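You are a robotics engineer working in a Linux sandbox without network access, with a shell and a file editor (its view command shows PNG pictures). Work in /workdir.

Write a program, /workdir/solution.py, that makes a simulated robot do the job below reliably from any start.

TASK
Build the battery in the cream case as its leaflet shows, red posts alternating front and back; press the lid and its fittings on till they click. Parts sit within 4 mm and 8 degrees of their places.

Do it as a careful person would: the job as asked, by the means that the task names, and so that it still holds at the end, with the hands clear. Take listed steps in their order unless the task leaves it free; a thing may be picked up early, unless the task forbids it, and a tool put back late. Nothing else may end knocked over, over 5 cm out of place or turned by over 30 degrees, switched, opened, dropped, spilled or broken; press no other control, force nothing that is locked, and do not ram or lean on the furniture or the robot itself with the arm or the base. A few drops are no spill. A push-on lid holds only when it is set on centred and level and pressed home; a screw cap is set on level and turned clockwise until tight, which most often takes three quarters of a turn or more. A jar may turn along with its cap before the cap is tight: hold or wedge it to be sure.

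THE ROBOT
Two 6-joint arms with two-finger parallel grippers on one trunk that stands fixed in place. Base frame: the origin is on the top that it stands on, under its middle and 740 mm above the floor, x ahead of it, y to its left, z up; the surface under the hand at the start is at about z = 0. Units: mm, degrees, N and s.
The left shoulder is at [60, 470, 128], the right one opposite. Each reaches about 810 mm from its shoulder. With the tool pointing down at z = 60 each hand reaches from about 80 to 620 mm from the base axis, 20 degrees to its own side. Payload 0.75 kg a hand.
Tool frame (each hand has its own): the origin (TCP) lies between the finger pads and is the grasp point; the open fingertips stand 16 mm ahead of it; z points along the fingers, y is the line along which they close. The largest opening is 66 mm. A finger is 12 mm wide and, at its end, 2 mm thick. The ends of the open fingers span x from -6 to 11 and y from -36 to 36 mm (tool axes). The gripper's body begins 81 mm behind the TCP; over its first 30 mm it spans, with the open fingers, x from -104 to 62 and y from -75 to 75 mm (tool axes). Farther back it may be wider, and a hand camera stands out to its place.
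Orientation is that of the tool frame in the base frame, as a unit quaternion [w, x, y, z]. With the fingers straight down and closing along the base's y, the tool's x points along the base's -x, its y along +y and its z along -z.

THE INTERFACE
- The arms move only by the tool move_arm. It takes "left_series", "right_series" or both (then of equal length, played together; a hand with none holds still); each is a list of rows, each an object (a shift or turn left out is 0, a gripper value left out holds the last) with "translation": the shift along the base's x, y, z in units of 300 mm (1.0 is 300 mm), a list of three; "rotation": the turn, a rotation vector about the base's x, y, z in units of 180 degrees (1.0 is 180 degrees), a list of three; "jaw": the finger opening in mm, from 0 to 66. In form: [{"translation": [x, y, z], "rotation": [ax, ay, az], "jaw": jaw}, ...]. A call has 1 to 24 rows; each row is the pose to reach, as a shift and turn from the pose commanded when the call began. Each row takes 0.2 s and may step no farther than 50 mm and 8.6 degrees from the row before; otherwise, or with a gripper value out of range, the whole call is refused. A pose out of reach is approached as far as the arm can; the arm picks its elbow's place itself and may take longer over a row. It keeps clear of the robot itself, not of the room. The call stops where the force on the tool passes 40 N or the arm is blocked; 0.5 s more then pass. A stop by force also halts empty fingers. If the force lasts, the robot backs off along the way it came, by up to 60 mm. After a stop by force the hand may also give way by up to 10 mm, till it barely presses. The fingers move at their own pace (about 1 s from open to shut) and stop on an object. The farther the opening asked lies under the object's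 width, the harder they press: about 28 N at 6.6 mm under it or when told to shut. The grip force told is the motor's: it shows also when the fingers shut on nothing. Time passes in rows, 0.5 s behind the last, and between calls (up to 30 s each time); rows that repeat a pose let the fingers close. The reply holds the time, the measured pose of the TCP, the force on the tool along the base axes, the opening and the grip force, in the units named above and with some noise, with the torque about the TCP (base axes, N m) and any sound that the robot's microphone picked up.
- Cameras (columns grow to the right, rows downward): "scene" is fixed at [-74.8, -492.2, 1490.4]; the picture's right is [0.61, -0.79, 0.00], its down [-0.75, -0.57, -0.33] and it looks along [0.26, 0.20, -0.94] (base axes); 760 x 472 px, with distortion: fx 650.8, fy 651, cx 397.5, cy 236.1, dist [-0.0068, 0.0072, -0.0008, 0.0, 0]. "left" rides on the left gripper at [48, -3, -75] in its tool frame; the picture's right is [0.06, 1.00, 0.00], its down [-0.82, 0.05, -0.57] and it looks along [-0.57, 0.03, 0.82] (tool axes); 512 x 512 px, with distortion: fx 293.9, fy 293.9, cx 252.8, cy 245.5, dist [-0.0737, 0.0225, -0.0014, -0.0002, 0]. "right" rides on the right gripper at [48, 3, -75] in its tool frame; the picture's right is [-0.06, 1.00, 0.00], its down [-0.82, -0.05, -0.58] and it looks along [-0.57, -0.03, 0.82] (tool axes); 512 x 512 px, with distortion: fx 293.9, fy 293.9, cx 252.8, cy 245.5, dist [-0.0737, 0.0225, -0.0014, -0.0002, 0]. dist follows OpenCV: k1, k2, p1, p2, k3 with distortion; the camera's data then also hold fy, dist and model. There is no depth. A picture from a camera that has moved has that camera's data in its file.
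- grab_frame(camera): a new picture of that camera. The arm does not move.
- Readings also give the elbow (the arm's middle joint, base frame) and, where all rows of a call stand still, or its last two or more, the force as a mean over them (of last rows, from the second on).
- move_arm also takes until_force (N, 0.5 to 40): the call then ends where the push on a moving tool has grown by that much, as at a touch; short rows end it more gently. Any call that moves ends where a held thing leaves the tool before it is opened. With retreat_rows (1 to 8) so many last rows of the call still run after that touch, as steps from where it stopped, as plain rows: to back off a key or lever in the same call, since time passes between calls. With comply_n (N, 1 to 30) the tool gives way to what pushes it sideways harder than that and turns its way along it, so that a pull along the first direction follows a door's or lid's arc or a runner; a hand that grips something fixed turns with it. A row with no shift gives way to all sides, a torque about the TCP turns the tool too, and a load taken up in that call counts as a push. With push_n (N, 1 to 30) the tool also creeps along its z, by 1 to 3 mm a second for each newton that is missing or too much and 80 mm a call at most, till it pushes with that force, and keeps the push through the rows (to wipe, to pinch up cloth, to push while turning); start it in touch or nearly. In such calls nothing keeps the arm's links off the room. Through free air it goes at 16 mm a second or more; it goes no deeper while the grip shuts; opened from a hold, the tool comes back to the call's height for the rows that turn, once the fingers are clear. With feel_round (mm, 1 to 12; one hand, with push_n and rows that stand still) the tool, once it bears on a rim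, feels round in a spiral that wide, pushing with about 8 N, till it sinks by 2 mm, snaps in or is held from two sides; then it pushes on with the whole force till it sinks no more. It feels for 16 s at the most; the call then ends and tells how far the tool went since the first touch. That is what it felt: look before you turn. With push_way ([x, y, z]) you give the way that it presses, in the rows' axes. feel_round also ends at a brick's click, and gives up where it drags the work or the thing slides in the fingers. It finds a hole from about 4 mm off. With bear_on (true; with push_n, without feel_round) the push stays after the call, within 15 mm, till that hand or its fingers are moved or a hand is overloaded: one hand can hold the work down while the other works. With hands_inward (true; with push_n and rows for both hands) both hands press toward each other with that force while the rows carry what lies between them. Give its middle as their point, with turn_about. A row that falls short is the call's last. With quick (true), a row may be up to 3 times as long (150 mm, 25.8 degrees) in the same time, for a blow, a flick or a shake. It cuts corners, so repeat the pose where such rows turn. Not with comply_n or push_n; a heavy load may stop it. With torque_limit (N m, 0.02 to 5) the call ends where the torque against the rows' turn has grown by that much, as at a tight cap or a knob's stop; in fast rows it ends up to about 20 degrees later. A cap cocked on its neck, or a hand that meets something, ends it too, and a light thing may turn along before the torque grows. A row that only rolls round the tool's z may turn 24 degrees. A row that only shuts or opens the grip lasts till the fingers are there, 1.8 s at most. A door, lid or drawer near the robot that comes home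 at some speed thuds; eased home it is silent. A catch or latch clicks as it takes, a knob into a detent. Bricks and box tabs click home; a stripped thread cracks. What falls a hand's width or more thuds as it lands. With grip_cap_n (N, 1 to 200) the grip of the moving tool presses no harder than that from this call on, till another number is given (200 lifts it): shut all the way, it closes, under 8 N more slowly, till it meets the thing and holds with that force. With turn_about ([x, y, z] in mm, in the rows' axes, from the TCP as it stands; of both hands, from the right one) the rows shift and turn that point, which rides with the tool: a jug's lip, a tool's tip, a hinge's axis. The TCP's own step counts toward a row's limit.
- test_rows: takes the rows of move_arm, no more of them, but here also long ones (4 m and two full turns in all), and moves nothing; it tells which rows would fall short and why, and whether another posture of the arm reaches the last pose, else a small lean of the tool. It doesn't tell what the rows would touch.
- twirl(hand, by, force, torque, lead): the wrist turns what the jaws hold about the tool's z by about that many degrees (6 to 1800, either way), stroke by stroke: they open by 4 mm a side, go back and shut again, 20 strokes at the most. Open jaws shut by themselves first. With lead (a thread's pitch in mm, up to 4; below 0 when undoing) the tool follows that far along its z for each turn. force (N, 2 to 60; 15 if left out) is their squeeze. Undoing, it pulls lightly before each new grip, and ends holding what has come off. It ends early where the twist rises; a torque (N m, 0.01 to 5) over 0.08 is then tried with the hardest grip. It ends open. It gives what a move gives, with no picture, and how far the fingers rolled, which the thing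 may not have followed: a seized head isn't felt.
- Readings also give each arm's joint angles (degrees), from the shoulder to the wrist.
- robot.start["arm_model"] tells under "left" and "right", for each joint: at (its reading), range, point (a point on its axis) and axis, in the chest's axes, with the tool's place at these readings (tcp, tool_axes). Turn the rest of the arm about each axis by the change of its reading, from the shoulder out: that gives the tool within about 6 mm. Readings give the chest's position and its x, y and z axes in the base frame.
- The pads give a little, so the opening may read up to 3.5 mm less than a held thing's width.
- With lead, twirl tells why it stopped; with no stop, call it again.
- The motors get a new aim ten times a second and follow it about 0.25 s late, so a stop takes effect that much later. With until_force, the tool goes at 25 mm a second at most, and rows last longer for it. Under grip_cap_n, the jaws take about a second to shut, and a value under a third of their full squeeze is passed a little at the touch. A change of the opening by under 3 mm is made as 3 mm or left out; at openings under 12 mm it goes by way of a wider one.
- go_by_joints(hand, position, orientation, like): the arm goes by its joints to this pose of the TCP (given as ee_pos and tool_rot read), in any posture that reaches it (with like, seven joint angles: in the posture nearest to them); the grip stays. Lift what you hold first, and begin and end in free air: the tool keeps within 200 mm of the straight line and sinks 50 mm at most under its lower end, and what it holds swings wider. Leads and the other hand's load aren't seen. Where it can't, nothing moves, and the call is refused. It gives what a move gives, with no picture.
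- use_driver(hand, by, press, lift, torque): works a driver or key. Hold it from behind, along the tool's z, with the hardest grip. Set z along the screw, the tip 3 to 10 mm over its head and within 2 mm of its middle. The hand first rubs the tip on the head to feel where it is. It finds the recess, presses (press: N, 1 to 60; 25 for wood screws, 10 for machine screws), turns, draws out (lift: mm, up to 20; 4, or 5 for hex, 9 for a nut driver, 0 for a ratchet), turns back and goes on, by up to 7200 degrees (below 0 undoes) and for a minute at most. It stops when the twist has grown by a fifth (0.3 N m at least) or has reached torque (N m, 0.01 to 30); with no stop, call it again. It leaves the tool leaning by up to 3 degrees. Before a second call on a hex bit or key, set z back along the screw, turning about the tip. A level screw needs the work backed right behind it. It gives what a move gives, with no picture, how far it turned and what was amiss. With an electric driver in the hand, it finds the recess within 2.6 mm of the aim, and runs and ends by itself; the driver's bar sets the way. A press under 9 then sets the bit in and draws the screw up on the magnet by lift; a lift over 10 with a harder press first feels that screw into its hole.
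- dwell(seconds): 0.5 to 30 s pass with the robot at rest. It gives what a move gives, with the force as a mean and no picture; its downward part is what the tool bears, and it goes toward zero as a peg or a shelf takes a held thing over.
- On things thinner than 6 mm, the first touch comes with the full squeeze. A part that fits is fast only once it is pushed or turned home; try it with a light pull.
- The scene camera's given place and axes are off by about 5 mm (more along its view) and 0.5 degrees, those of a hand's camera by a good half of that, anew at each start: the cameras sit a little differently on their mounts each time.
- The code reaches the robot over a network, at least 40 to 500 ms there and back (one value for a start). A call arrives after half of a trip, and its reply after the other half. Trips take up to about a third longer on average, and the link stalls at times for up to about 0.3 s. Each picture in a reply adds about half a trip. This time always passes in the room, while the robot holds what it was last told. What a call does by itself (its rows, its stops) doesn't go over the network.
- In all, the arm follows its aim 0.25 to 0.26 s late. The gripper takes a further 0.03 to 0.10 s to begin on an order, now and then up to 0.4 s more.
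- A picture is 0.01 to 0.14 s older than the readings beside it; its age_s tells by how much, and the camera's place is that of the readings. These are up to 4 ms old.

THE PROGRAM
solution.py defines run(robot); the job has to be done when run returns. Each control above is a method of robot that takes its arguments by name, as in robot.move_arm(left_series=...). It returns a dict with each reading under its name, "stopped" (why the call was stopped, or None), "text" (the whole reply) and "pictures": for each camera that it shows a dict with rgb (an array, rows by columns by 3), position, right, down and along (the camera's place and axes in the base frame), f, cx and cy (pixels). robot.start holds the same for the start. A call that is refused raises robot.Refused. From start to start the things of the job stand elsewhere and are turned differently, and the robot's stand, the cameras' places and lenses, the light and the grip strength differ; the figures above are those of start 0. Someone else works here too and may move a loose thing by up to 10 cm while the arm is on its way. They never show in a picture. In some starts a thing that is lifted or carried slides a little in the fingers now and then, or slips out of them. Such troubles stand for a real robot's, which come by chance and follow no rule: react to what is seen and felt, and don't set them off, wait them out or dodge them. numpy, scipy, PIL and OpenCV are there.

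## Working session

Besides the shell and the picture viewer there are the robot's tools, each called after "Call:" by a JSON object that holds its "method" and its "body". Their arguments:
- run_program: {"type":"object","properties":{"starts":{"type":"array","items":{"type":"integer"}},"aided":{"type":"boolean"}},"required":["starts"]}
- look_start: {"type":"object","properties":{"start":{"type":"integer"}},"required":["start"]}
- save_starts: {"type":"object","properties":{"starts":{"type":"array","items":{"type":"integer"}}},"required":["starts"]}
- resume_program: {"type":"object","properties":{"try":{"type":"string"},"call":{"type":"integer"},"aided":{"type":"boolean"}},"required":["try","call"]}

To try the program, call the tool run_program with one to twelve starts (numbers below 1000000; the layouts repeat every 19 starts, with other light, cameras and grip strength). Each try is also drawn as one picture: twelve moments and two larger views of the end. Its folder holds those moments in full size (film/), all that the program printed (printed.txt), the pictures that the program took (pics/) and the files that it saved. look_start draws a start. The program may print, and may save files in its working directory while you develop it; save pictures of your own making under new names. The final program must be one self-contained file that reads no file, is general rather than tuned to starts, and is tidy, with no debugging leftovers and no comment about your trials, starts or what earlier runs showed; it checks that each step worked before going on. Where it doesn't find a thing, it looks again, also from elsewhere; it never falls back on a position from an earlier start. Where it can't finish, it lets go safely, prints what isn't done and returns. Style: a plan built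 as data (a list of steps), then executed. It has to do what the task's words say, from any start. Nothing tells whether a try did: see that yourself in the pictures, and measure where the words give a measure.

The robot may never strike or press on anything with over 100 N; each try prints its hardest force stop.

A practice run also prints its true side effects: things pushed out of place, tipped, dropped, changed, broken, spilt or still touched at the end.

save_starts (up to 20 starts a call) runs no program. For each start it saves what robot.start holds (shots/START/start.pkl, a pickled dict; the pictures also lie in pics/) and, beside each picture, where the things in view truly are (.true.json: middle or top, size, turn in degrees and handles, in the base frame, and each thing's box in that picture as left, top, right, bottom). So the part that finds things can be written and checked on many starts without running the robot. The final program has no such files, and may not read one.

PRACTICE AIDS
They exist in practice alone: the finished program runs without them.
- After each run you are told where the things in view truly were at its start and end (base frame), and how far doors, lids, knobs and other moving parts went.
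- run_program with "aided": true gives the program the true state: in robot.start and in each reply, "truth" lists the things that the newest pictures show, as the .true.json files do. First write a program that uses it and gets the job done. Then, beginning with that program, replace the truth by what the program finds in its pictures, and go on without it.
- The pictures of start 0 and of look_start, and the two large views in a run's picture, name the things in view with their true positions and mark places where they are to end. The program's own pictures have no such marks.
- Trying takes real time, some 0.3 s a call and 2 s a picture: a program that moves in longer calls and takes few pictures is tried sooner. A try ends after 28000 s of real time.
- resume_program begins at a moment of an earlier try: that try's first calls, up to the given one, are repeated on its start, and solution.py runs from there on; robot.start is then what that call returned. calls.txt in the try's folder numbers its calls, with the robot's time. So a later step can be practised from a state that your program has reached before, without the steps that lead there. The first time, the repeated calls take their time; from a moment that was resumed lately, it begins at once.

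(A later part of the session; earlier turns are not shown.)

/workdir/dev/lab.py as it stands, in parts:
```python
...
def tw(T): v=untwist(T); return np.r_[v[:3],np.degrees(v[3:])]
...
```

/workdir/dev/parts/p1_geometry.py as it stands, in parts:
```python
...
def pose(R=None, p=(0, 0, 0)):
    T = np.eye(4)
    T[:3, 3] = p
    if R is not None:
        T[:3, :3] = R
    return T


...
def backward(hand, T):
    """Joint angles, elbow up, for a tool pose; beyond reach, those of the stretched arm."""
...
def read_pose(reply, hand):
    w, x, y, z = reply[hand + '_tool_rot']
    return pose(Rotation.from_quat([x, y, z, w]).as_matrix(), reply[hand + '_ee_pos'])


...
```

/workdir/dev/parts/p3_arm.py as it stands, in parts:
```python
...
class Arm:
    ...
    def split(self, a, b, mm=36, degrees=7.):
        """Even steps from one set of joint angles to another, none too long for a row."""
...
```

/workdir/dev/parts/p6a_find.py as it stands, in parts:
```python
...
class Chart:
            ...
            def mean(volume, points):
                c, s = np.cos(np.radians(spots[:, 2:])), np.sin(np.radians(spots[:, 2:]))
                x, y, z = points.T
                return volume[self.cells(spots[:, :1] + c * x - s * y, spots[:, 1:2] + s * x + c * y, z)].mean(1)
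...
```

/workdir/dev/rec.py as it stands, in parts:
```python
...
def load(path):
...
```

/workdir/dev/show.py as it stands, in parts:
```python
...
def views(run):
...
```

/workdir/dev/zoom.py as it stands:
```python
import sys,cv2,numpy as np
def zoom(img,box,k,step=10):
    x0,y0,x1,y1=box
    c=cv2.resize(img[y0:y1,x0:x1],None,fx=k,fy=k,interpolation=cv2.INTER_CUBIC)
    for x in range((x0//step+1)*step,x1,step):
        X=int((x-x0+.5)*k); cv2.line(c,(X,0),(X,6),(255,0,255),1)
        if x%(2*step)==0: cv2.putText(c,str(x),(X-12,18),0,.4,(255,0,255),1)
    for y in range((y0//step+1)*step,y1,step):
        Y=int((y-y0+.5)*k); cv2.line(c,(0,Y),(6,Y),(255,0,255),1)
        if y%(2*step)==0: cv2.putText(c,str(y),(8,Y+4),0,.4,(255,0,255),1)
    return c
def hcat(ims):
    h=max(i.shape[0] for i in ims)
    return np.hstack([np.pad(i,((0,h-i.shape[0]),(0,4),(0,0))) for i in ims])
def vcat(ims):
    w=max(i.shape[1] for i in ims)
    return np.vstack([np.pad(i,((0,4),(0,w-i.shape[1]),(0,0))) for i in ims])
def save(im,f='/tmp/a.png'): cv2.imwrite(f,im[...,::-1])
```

```bash
cd /workdir/dev; cat > i2.py <<'E'
from lab import *
# reconstruct commanded joint aims from the rows
def aims(run,h='right'):
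    L=load('/workdir/runs/'+run+'/log.pkl'); C=None; out=[]; q=None
    for i,(n,k,r) in enumerate(L):
        if n=='go_by_joints' and k['hand']==h:
            w,x,y,z=k['orientation']; C=pose(Rotation.from_quat([x,y,z,w]).as_matrix(),k['position']); q=backward(h,read_pose(r,h))
        if n=='move_arm' and h+'_series' in k and C is not None:
            Ts=[pose(Rotation.from_rotvec(np.array(w['rotation'])*np.pi).as_matrix()@C[:3,:3],C[:3,3]+300*np.array(w['translation'])) for w in k[h+'_series']]
            q1=backward(h,read_pose(r,h)); out.append((i,np.degrees(q),np.degrees([backward(h,T) for T in [C]+Ts]),np.degrees(q1),r[h+'_width'],r[h+'_wrist_force'])); q=q1; C=Ts[-1]
            if r['stopped']: C=None
    return out
if __name__=='__main__':
  for run,a,b in (('019_start7',145,176),('019_start12',268,297),('019_start1',368,396)):
    print(run)
    for i,q0,A,q1,w,f in aims(run):
        if a<=i<b: print(i,'q2 %.2f>%.2f aim-q %.2f>%.2f |'%(q0[1],q1[1],A[0,1]-q0[1],A[-1,1]-q1[1]),'q3 %.2f %+.2f'%(q0[2],q1[2]-q0[2]),'aims',(A[:,2]-q0[2]).round(2),'lag %.2f'%(A[-1,2]-q1[2]),'| q5 %+.2f aim %+.2f'%(q1[4]-q0[4],A[-1,4]-q0[4]))
E
python3 i2.py
```

```text
019_start7
145 q2 17.36>17.28 aim-q -2.41>-2.44 | q3 62.79 +0.24 aims [-0.27 -0.15 -0.03] lag -0.28 | q5 -1.95 aim -2.20
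147 q2 17.28>16.44 aim-q -2.44>-2.38 | q3 63.04 +8.96 aims [-0.28  2.8   5.78  8.54] lag -0.42 | q5 -7.93 aim -8.26
149 q2 16.44>16.88 aim-q -2.38>-0.58 | q3 72.00 -0.35 aims [-0.42 -2.58 -2.58 -1.58 -0.88 -0.58] lag -0.23 | q5 -0.24 aim -0.26
151 q2 16.88>16.89 aim-q -0.58>-0.89 | q3 71.65 +0.34 aims [-0.23 -2.15 -2.15 -1.15 -0.45 -0.15] lag -0.49 | q5 -0.10 aim -0.02
153 q2 16.89>15.92 aim-q -0.89>-2.27 | q3 71.99 +1.42 aims [-0.49 -0.81 -1.12 -1.12 -0.12  0.58  0.88] lag -0.54 | q5 -1.27 aim -1.32
155 q2 15.92>15.94 aim-q -2.27>-1.83 | q3 73.41 -0.11 aims [-0.54 -2.34 -2.34 -1.34 -0.64 -0.34] lag -0.23 | q5 +0.08 aim -0.04
157 q2 15.94>15.91 aim-q -1.83>-1.80 | q3 73.30 +0.13 aims [-0.23 -2.22 -2.22 -1.22 -0.52 -0.22] lag -0.35 | q5 +0.04 aim -0.12
159 q2 15.91>17.01 aim-q -1.80>-0.90 | q3 73.44 -1.45 aims [-0.35 -3.88 -3.88 -2.88 -2.18 -1.88] lag -0.44 | q5 +1.70 aim +1.66
161 q2 17.01>16.98 aim-q -0.90>-0.93 | q3 71.99 -0.55 aims [-0.44 -2.88 -2.88 -1.88 -1.18 -0.88] lag -0.33 | q5 +0.08 aim -0.04
163 q2 16.98>17.01 aim-q -0.93>-0.97 | q3 71.44 -0.12 aims [-0.33 -2.24 -2.24 -1.24 -0.54 -0.24] lag -0.12 | q5 +0.14 aim -0.11
165 q2 17.01>16.96 aim-q -0.97>-0.92 | q3 71.31 +0.48 aims [-0.12 -2.05 -2.05 -1.05 -0.35 -0.05] lag -0.53 | q5 +0.02 aim -0.14
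167 q2 16.96>16.98 aim-q -0.92>-0.94 | q3 71.79 -0.15 aims [-0.53 -2.97 -2.97 -1.97 -1.27 -0.97] lag -0.82 | q5 -0.36 aim -0.10
169 q2 16.98>16.88 aim-q -0.94>-0.83 | q3 71.64 -0.11 aims [-0.82 -2.53 -2.53 -1.53 -0.83 -0.53] lag -0.42 | q5 +0.22 aim +0.24
171 q2 16.88>16.92 aim-q -0.83>-0.88 | q3 71.53 -0.11 aims [-0.42 -2.62 -2.62 -1.62 -0.92 -0.62] lag -0.51 | q5 +0.06 aim +0.15
173 q2 16.92>16.93 aim-q -0.88>-0.89 | q3 71.42 +0.04 aims [-0.51 -2.48 -2.48 -1.48 -0.78 -0.48] lag -0.52 | q5 +0.03 aim +0.09
175 q2 16.93>16.90 aim-q -0.89>-0.86 | q3 71.46 -0.11 aims [-0.52 -2.53 -2.53 -1.53 -0.83 -0.53] lag -0.42 | q5 +0.14 aim +0.06
019_start12
268 q2 14.45>12.83 aim-q -1.90>-2.04 | q3 67.14 +2.59 aims [-0.54 -0.23  0.08  0.39  0.7   1.01  1.32  1.63  1.94  2.25] lag -0.34 | q5 +3.48 aim +3.78
270 q2 12.83>11.40 aim-q -2.04>-2.09 | q3 69.72 +9.42 aims [-0.34  3.11  6.23  9.16] lag -0.26 | q5 -9.59 aim -9.57
272 q2 11.40>11.95 aim-q -2.09>-0.73 | q3 79.15 +0.22 aims [-0.26 -1.92 -1.92 -0.92 -0.22  0.08] lag -0.14 | q5 -0.05 aim +0.02
274 q2 11.95>11.95 aim-q -0.73>-0.96 | q3 79.37 +0.26 aims [-0.14 -0.14] lag -0.40 | q5 -0.12 aim -0.03
276 q2 11.95>11.94 aim-q -0.96>-0.95 | q3 79.63 -0.14 aims [-0.4  -2.31 -2.31 -1.31 -0.61 -0.31] lag -0.17 | q5 +0.02 aim +0.09
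278 q2 11.94>11.58 aim-q -0.95>-2.21 | q3 79.49 +0.01 aims [-0.17 -0.3 ] lag -0.31 | q5 +0.09 aim +0.06
280 q2 11.58>11.56 aim-q -2.21>-1.84 | q3 79.50 -0.14 aims [-0.31 -2.31 -2.31 -1.31 -0.61 -0.31] lag -0.17 | q5 -0.20 aim -0.03
282 q2 11.56>11.55 aim-q -1.84>-1.82 | q3 79.36 +0.60 aims [-0.17 -1.92 -1.92 -0.92 -0.22  0.08] lag -0.52 | q5 -0.15 aim +0.16
284 q2 11.55>11.59 aim-q -1.82>-1.86 | q3 79.95 -0.35 aims [-0.52 -2.58 -2.58 -1.58 -0.88 -0.58] lag -0.23 | q5 +0.04 aim +0.13
286 q2 11.59>11.50 aim-q -1.86>-1.75 | q3 79.60 +0.14 aims [-0.23 -0.48] lag -0.63 | q5 +0.39 aim +0.50
288 q2 11.50>11.49 aim-q -1.75>-1.74 | q3 79.75 -0.64 aims [-0.63 -2.85 -2.85 -1.85 -1.15 -0.85] lag -0.21 | q5 +0.02 aim +0.14
290 q2 11.49>11.49 aim-q -1.74>-1.74 | q3 79.10 -0.01 aims [-0.21 -0.42] lag -0.42 | q5 +0.19 aim +0.12
292 q2 11.49>10.80 aim-q -1.74>-2.17 | q3 79.09 +0.76 aims [-0.42 -0.97 -0.97  0.03  0.73  1.03] lag 0.27 | q5 -1.45 aim -1.66
294 q2 10.80>10.78 aim-q -2.17>-1.83 | q3 79.85 +1.12 aims [ 0.27 -1.41 -1.41 -0.41  0.29  0.59] lag -0.53 | q5 -0.30 aim -0.21
296 q2 10.78>10.76 aim-q -1.83>-1.81 | q3 80.97 -0.11 aims [-0.53 -2.37 -2.37 -1.37 -0.67 -0.37] lag -0.26 | q5 -0.27 aim -0.08
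019_start1
369 q2 16.22>15.32 aim-q -2.23>-1.98 | q3 64.94 +8.49 aims [-0.6   2.51  5.29  7.88] lag -0.61 | q5 -8.02 aim -7.94
371 q2 15.32>15.94 aim-q -1.98>-0.37 | q3 73.43 -0.06 aims [-0.61 -0.82] lag -0.76 | q5 -0.08 aim +0.08
373 q2 15.94>16.13 aim-q -0.37>-0.87 | q3 73.37 -0.02 aims [-0.76 -2.25 -2.25 -1.25 -0.55 -0.25] lag -0.23 | q5 -0.06 aim +0.16
375 q2 16.13>15.91 aim-q -0.87>-2.22 | q3 73.35 +0.49 aims [-0.23 -1.08 -1.93 -1.93 -0.93 -0.23  0.07] lag -0.43 | q5 -0.03 aim +0.22
377 q2 15.91>15.92 aim-q -2.22>-1.81 | q3 73.85 -0.27 aims [-0.43 -2.73 -2.73 -1.73 -1.03 -0.73] lag -0.46 | q5 -0.09 aim +0.25
379 q2 15.92>15.65 aim-q -1.81>-2.21 | q3 73.58 +0.26 aims [-0.46 -2.01 -2.01 -1.01 -0.31 -0.01] lag -0.27 | q5 +0.01 aim +0.26
381 q2 15.65>15.67 aim-q -2.21>-1.82 | q3 73.83 +0.77 aims [-0.27 -1.91 -1.91 -0.91 -0.21  0.09] lag -0.68 | q5 -0.10 aim +0.22
383 q2 15.67>15.64 aim-q -1.82>-1.77 | q3 74.60 -0.67 aims [-0.68 -3.02 -3.02 -2.02 -1.32 -1.02] lag -0.36 | q5 +0.11 aim +0.30
385 q2 15.64>15.66 aim-q -1.77>-1.79 | q3 73.94 +0.35 aims [-0.36 -2.05 -2.05 -1.05 -0.35 -0.05] lag -0.40 | q5 -0.14 aim +0.19
387 q2 15.66>16.86 aim-q -1.79>-0.53 | q3 74.29 -2.02 aims [-0.4  -4.52 -4.52 -3.52 -2.82 -2.52] lag -0.50 | q5 +2.33 aim +2.68
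389 q2 16.86>16.85 aim-q -0.53>-0.90 | q3 72.27 -0.30 aims [-0.5  -2.64 -2.64 -1.64 -0.94 -0.64] lag -0.34 | q5 -0.03 aim +0.22
391 q2 16.85>16.89 aim-q -0.90>-0.94 | q3 71.97 +0.37 aims [-0.34 -2.   -2.   -1.   -0.3   0.  ] lag -0.37 | q5 +0.17 aim +0.24
393 q2 16.89>19.07 aim-q -0.94>-0.56 | q3 72.34 -3.50 aims [-0.37 -5.9  -5.9  -4.9  -4.2  -3.9 ] lag -0.40 | q5 +3.55 aim +3.88
395 q2 19.07>19.00 aim-q -0.56>-0.94 | q3 68.84 +0.06 aims [-0.4  -2.46 -2.46 -1.46 -0.76 -0.46] lag -0.52 | q5 -0.11 aim +0.20
```

```bash
cd /workdir/dev; python3 - <<'E'
from show import *
V=views('019_start12'); ims=[]
for n in (275,277,279,281,283,285):
    v=V[n]; h=[p for p in v.parts if p[4]][0]; tool=v.T@inv(v.eye)
    t=[t for t in v.truth if 'pack' in t['name'] and t['centre'][2]>100][0]
    print(n,np.degrees(backward('right',tool)).round(2),tw(inv(tool)@h[1]@pose(rx(np.pi))),t['centre'],t['tilt'],t['foot_top_z'])
    ims.append(cv2.resize(np.array(v.rgb[100:250,140:380]),None,fx=2.2,fy=2.2,interpolation=cv2.INTER_CUBIC))
save(vcat([hcat(ims[:3]),hcat(ims[3:])]))
E
```

```text
275 [ 61.07  11.8   80.03  -5.4   95.37 147.66] [  17.22   -2.17  107.18  -13.05    1.92 -179.02] [267.0, -130.0, 146.0] 1 [93.0, 198.0]
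277 [ 61.34  11.8   79.89  -5.35  95.37 147.6 ] [  17.34   -1.98  107.67  -13.34    1.93 -178.78] [265.0, -128.0, 146.0] 1 [94.0, 199.0]
279 [ 61.    11.45  79.86  -5.34  95.47 147.59] [  18.57   -2.51  107.94  -14.68    2.58 -178.39] [267.0, -130.0, 149.0] 1 [96.0, 201.0]
281 [ 61.14  11.47  79.64  -5.23  95.33 147.72] [  17.27   -1.91  108.15  -13.44    1.9  -178.75] [266.0, -127.0, 149.0] 1 [97.0, 202.0]
283 [ 60.87  11.45  80.33  -5.06  95.14 147.67] [  18.3    -2.46  108.08  -14.52    2.49 -178.65] [266.0, -130.0, 146.0] 1 [94.0, 199.0]
285 [ 61.11  11.49  79.93  -4.99  95.16 147.9 ] [  17.16   -1.79  108.34  -13.39    1.81 -178.75] [265.0, -128.0, 148.0] 1 [95.0, 200.0]
```

View /tmp/a.png

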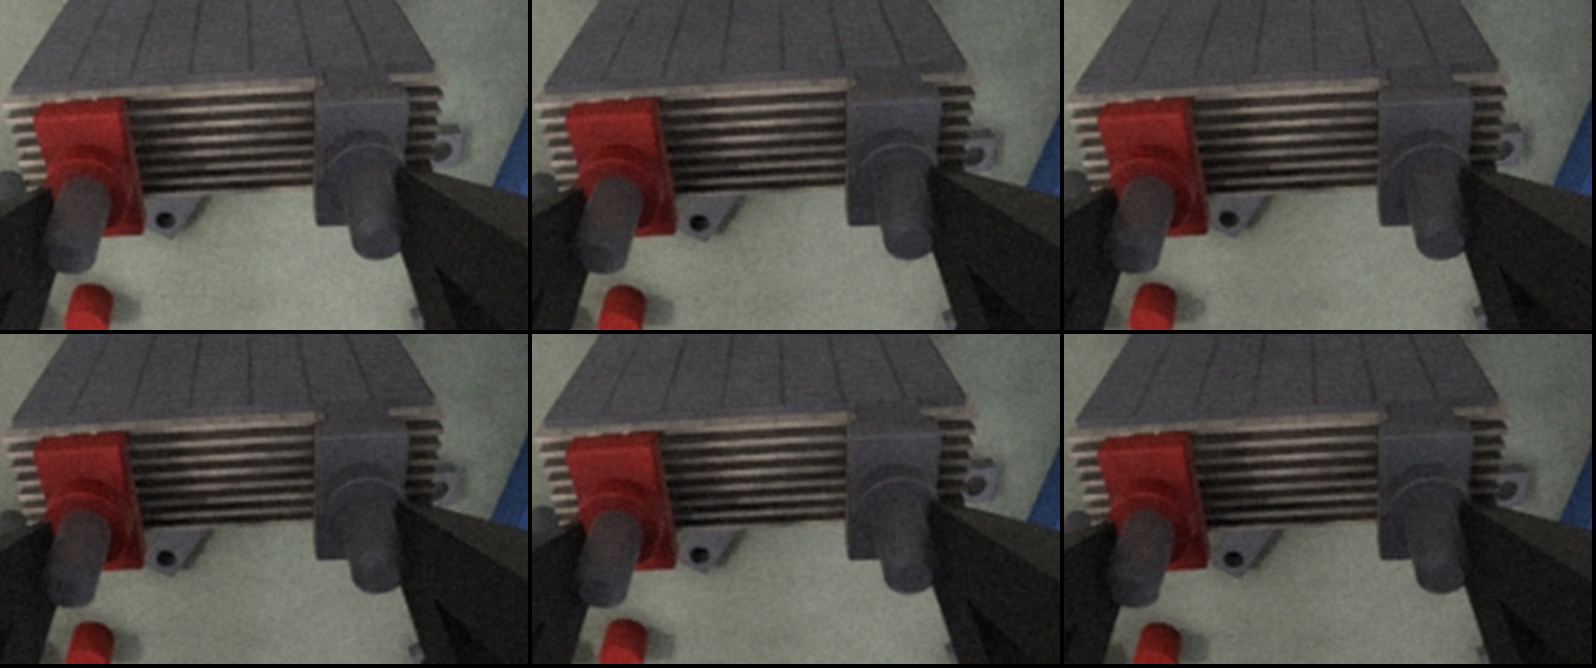

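```bash
cd /workdir/dev; cat > st.py <<'E'
import sys,glob,re,collections,numpy as np
its=collections.defaultdict(list); miss=collections.defaultdict(list); hit=collections.defaultdict(list); T=collections.defaultdict(list); low=collections.defaultdict(list)
for f in sorted(glob.glob('/workdir/runs/%s_start*/notes.txt'%sys.argv[1])):
    kind=None; n=0; last=None; t0=None; sunk=0
    for l in open(f):
        w=l.replace('[',' ').replace(']',' ').split()
        if len(w)<3: continue
        if w[2] in('STEP','END'):
            if kind: its[kind].append(n); T[kind].append(float(w[1])-t0)
            kind=w[4] if w[2]=='STEP' else None; n=0; t0=float(w[1]); kind={'red':'cap','black':'cap'}.get(kind,kind)
        if w[2]=='see':
            if sunk: miss[kind].append(last[:2])
            n+=1; last=[float(x) for x in w[4:10]]; sunk=0
        if w[2]=='sunk': sunk=1
        if w[2]=='lowered':
            if sunk: hit[kind].append(last[:2])
            sunk=0; low[kind].append([float(x) for x in w[4:10]])
for k in its: print(k,'iters',sorted(its[k]),'t %.0f'%np.median(T[k]),'hits',len(hit[k]),'miss',miss[k]); print('    lowered |xy|',np.round(np.percentile(np.hypot(*np.array(low[k])[:,:2].T),[50,90,100]),1),'z',np.round(np.percentile(np.array(low[k])[:,2],[0,50,90,100]),1))
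E
python3 st.py 019; python3 - <<'E'
from i2 import *
R=[]
for s in (0,1,3,4,6,7,12,14):
    for i,q0,A,q1,w,f in aims('019_start%d'%s):
        d=A[-1]-A[0]
        if len(A)<=7 and abs(A[-1]-q0)[[0,2,3,4]].max()<1.3: R.append((45<w<54,A[0,0]-q0[0],A[-1,0]-q0[0],q1[0]-q0[0],len(A)>4))
R=np.array(R,float)
for load in (0,1):
    M=R[R[:,0]==load]; a=abs(M[:,2]); m=M[:,3]*np.sign(M[:,2])
    for lo,hi in ((0,.1),(.1,.15),(.15,.2),(.2,.25),(.25,.3),(.3,.35),(.35,.45),(.45,.6)):
        k=(a>=lo)&(a<hi)
        if k.sum(): print(load,'aim',lo,hi,k.sum(),'moved',np.percentile(m[k],[10,30,50,70,90]).round(2),'lag mean %.3f sd %.3f'%((a-m)[k].mean(),(a-m)[k].std()))
E
```

```text
pack iters [0, 1, 2, 2, 2, 2, 2, 2, 2, 3, 3, 3, 3, 3, 3, 3, 3, 3, 4, 4, 4, 4, 4, 4, 4, 5, 5, 5, 5, 6, 6, 6, 6, 6, 7, 7, 8, 8, 9, 9, 11, 13, 17, 21, 23, 32, 45, 48] t 73 hits 47 miss [[-0.16, -0.7]]
    lowered |xy| [0.9 1.7 2.6] z [-0.6  0.1  0.5  1.3]
link iters [0, 1, 2, 2, 2, 2, 2, 2, 2, 2, 2, 2, 2, 2, 2, 2, 2, 2, 3, 3, 3, 3, 4, 4, 4, 4, 4, 4, 4, 5, 5, 5, 6, 6, 9] t 37 hits 37 miss []
    lowered |xy| [1.  2.5 3.1] z [-1.  -0.   2.7  4.3]
pillar iters [1, 2, 2, 2, 2, 4, 4, 4, 5, 5, 6, 13] t 40 hits 12 miss [[0.92, 0.68]]
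    lowered |xy| [1.  1.5 1.5] z [-0.9 -0.   0.7  0.8]
lid iters [2, 3, 4, 4, 4, 7] t 48 hits 6 miss []
    lowered |xy| [0.6 1.1 1.2] z [0.9 1.5 3.4 4.1]
charge iters [3, 3, 3, 4, 4, 5] t 43 hits 6 miss []
    lowered |xy| [0.2 0.2 0.2] z [3.1 5.  5.6 5.7]
vent iters [2, 2, 2, 2, 3, 4, 4, 5, 6, 6, 8, 9] t 54 hits 13 miss []
    lowered |xy| [0.7 1.5 2.4] z [-0.6 -0.   4.6  5.2]
cap iters [2, 2, 2, 3, 3, 4, 4, 5, 7, 7, 7, 10] t 50 hits 12 miss []
    lowered |xy| [0.9 2.1 2.3] z [-2.3 -0.2  0.9  1.3]
0 aim 0 0.1 552 moved [-0.05 -0.01  0.    0.02  0.07] lag mean 0.043 sd 0.067
0 aim 0.1 0.15 251 moved [-0.04  0.    0.02  0.05  0.11] lag mean 0.094 sd 0.069
0 aim 0.15 0.2 149 moved [-0.04  0.    0.02  0.04  0.12] lag mean 0.145 sd 0.089
0 aim 0.2 0.25 115 moved [-0.04  0.    0.02  0.08  0.17] lag mean 0.179 sd 0.085
0 aim 0.25 0.3 68 moved [0.01 0.05 0.08 0.13 0.21] lag mean 0.181 sd 0.084
0 aim 0.3 0.35 79 moved [-0.01  0.04  0.09  0.15  0.23] lag mean 0.225 sd 0.106
0 aim 0.35 0.45 72 moved [0.   0.09 0.17 0.26 0.39] lag mean 0.211 sd 0.138
0 aim 0.45 0.6 43 moved [0.07 0.2  0.28 0.39 0.5 ] lag mean 0.227 sd 0.163
1 aim 0 0.1 140 moved [-0.05 -0.01  0.01  0.03  0.06] lag mean 0.035 sd 0.050
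1 aim 0.1 0.15 44 moved [-0.05  0.    0.02  0.06  0.1 ] lag mean 0.104 sd 0.076
1 aim 0.15 0.2 45 moved [-0.04  0.01  0.05  0.1   0.15] lag mean 0.123 sd 0.076
1 aim 0.2 0.25 27 moved [-0.01  0.04  0.09  0.13  0.21] lag mean 0.150 sd 0.130
1 aim 0.25 0.3 24 moved [0.02 0.1  0.14 0.18 0.27] lag mean 0.130 sd 0.090
1 aim 0.3 0.35 18 moved [0.01 0.13 0.2  0.24 0.34] lag mean 0.149 sd 0.117
1 aim 0.35 0.45 26 moved [0.04 0.15 0.22 0.25 0.35] lag mean 0.188 sd 0.115
1 aim 0.45 0.6 11 moved [0.24 0.3  0.34 0.36 0.41] lag mean 0.185 sd 0.088
```

```bash
cd /workdir; ls; ls dev dev/parts; wc -l dev/parts/*
```

```text
dev
pics
runs
shots
solution.py
start0
dev:
__pycache__
arm.py
dims.py
ed.py
exp1.py
f1.py
f2.py
f3.py
f4.py
f5.py
f6.py
g1.py
g2.pkl
g2.py
g3.py
g4.py
g5.pkl
g5.py
g6.py
g7.py
g8.py
g9.py
geo.py
gt.py
h1.py
h10.py
h11.py
h12.py
h13.py
h14.py
h15.py
h16.py
h17.py
h2.py
h3.py
h4.py
h5.py
h6.py
h7.py
h8.py
h9.py
i1.py
i2.py
kin.py
lab.py
mont.py
parts
rec.py
show.py
st.py
t1.py
t2.py
tr.py
util.py
vis.py
wrap.py
zoom.py

dev/parts:
p1_geometry.py
p2_vision.py
p3_arm.py
p4_shapes.py
p5_planning.py
p6_bench.py
p6a_find.py
p7_hands.py
p8_scout.py
p9_job.py
  204 dev/parts/p1_geometry.py
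  277 dev/parts/p2_vision.py
  204 dev/parts/p3_arm.py
   94 dev/parts/p4_shapes.py
  111 dev/parts/p5_planning.py
  123 dev/parts/p6_bench.py
  201 dev/parts/p6a_find.py
  283 dev/parts/p7_hands.py
  206 dev/parts/p8_scout.py
  226 dev/parts/p9_job.py
 1929 total
```

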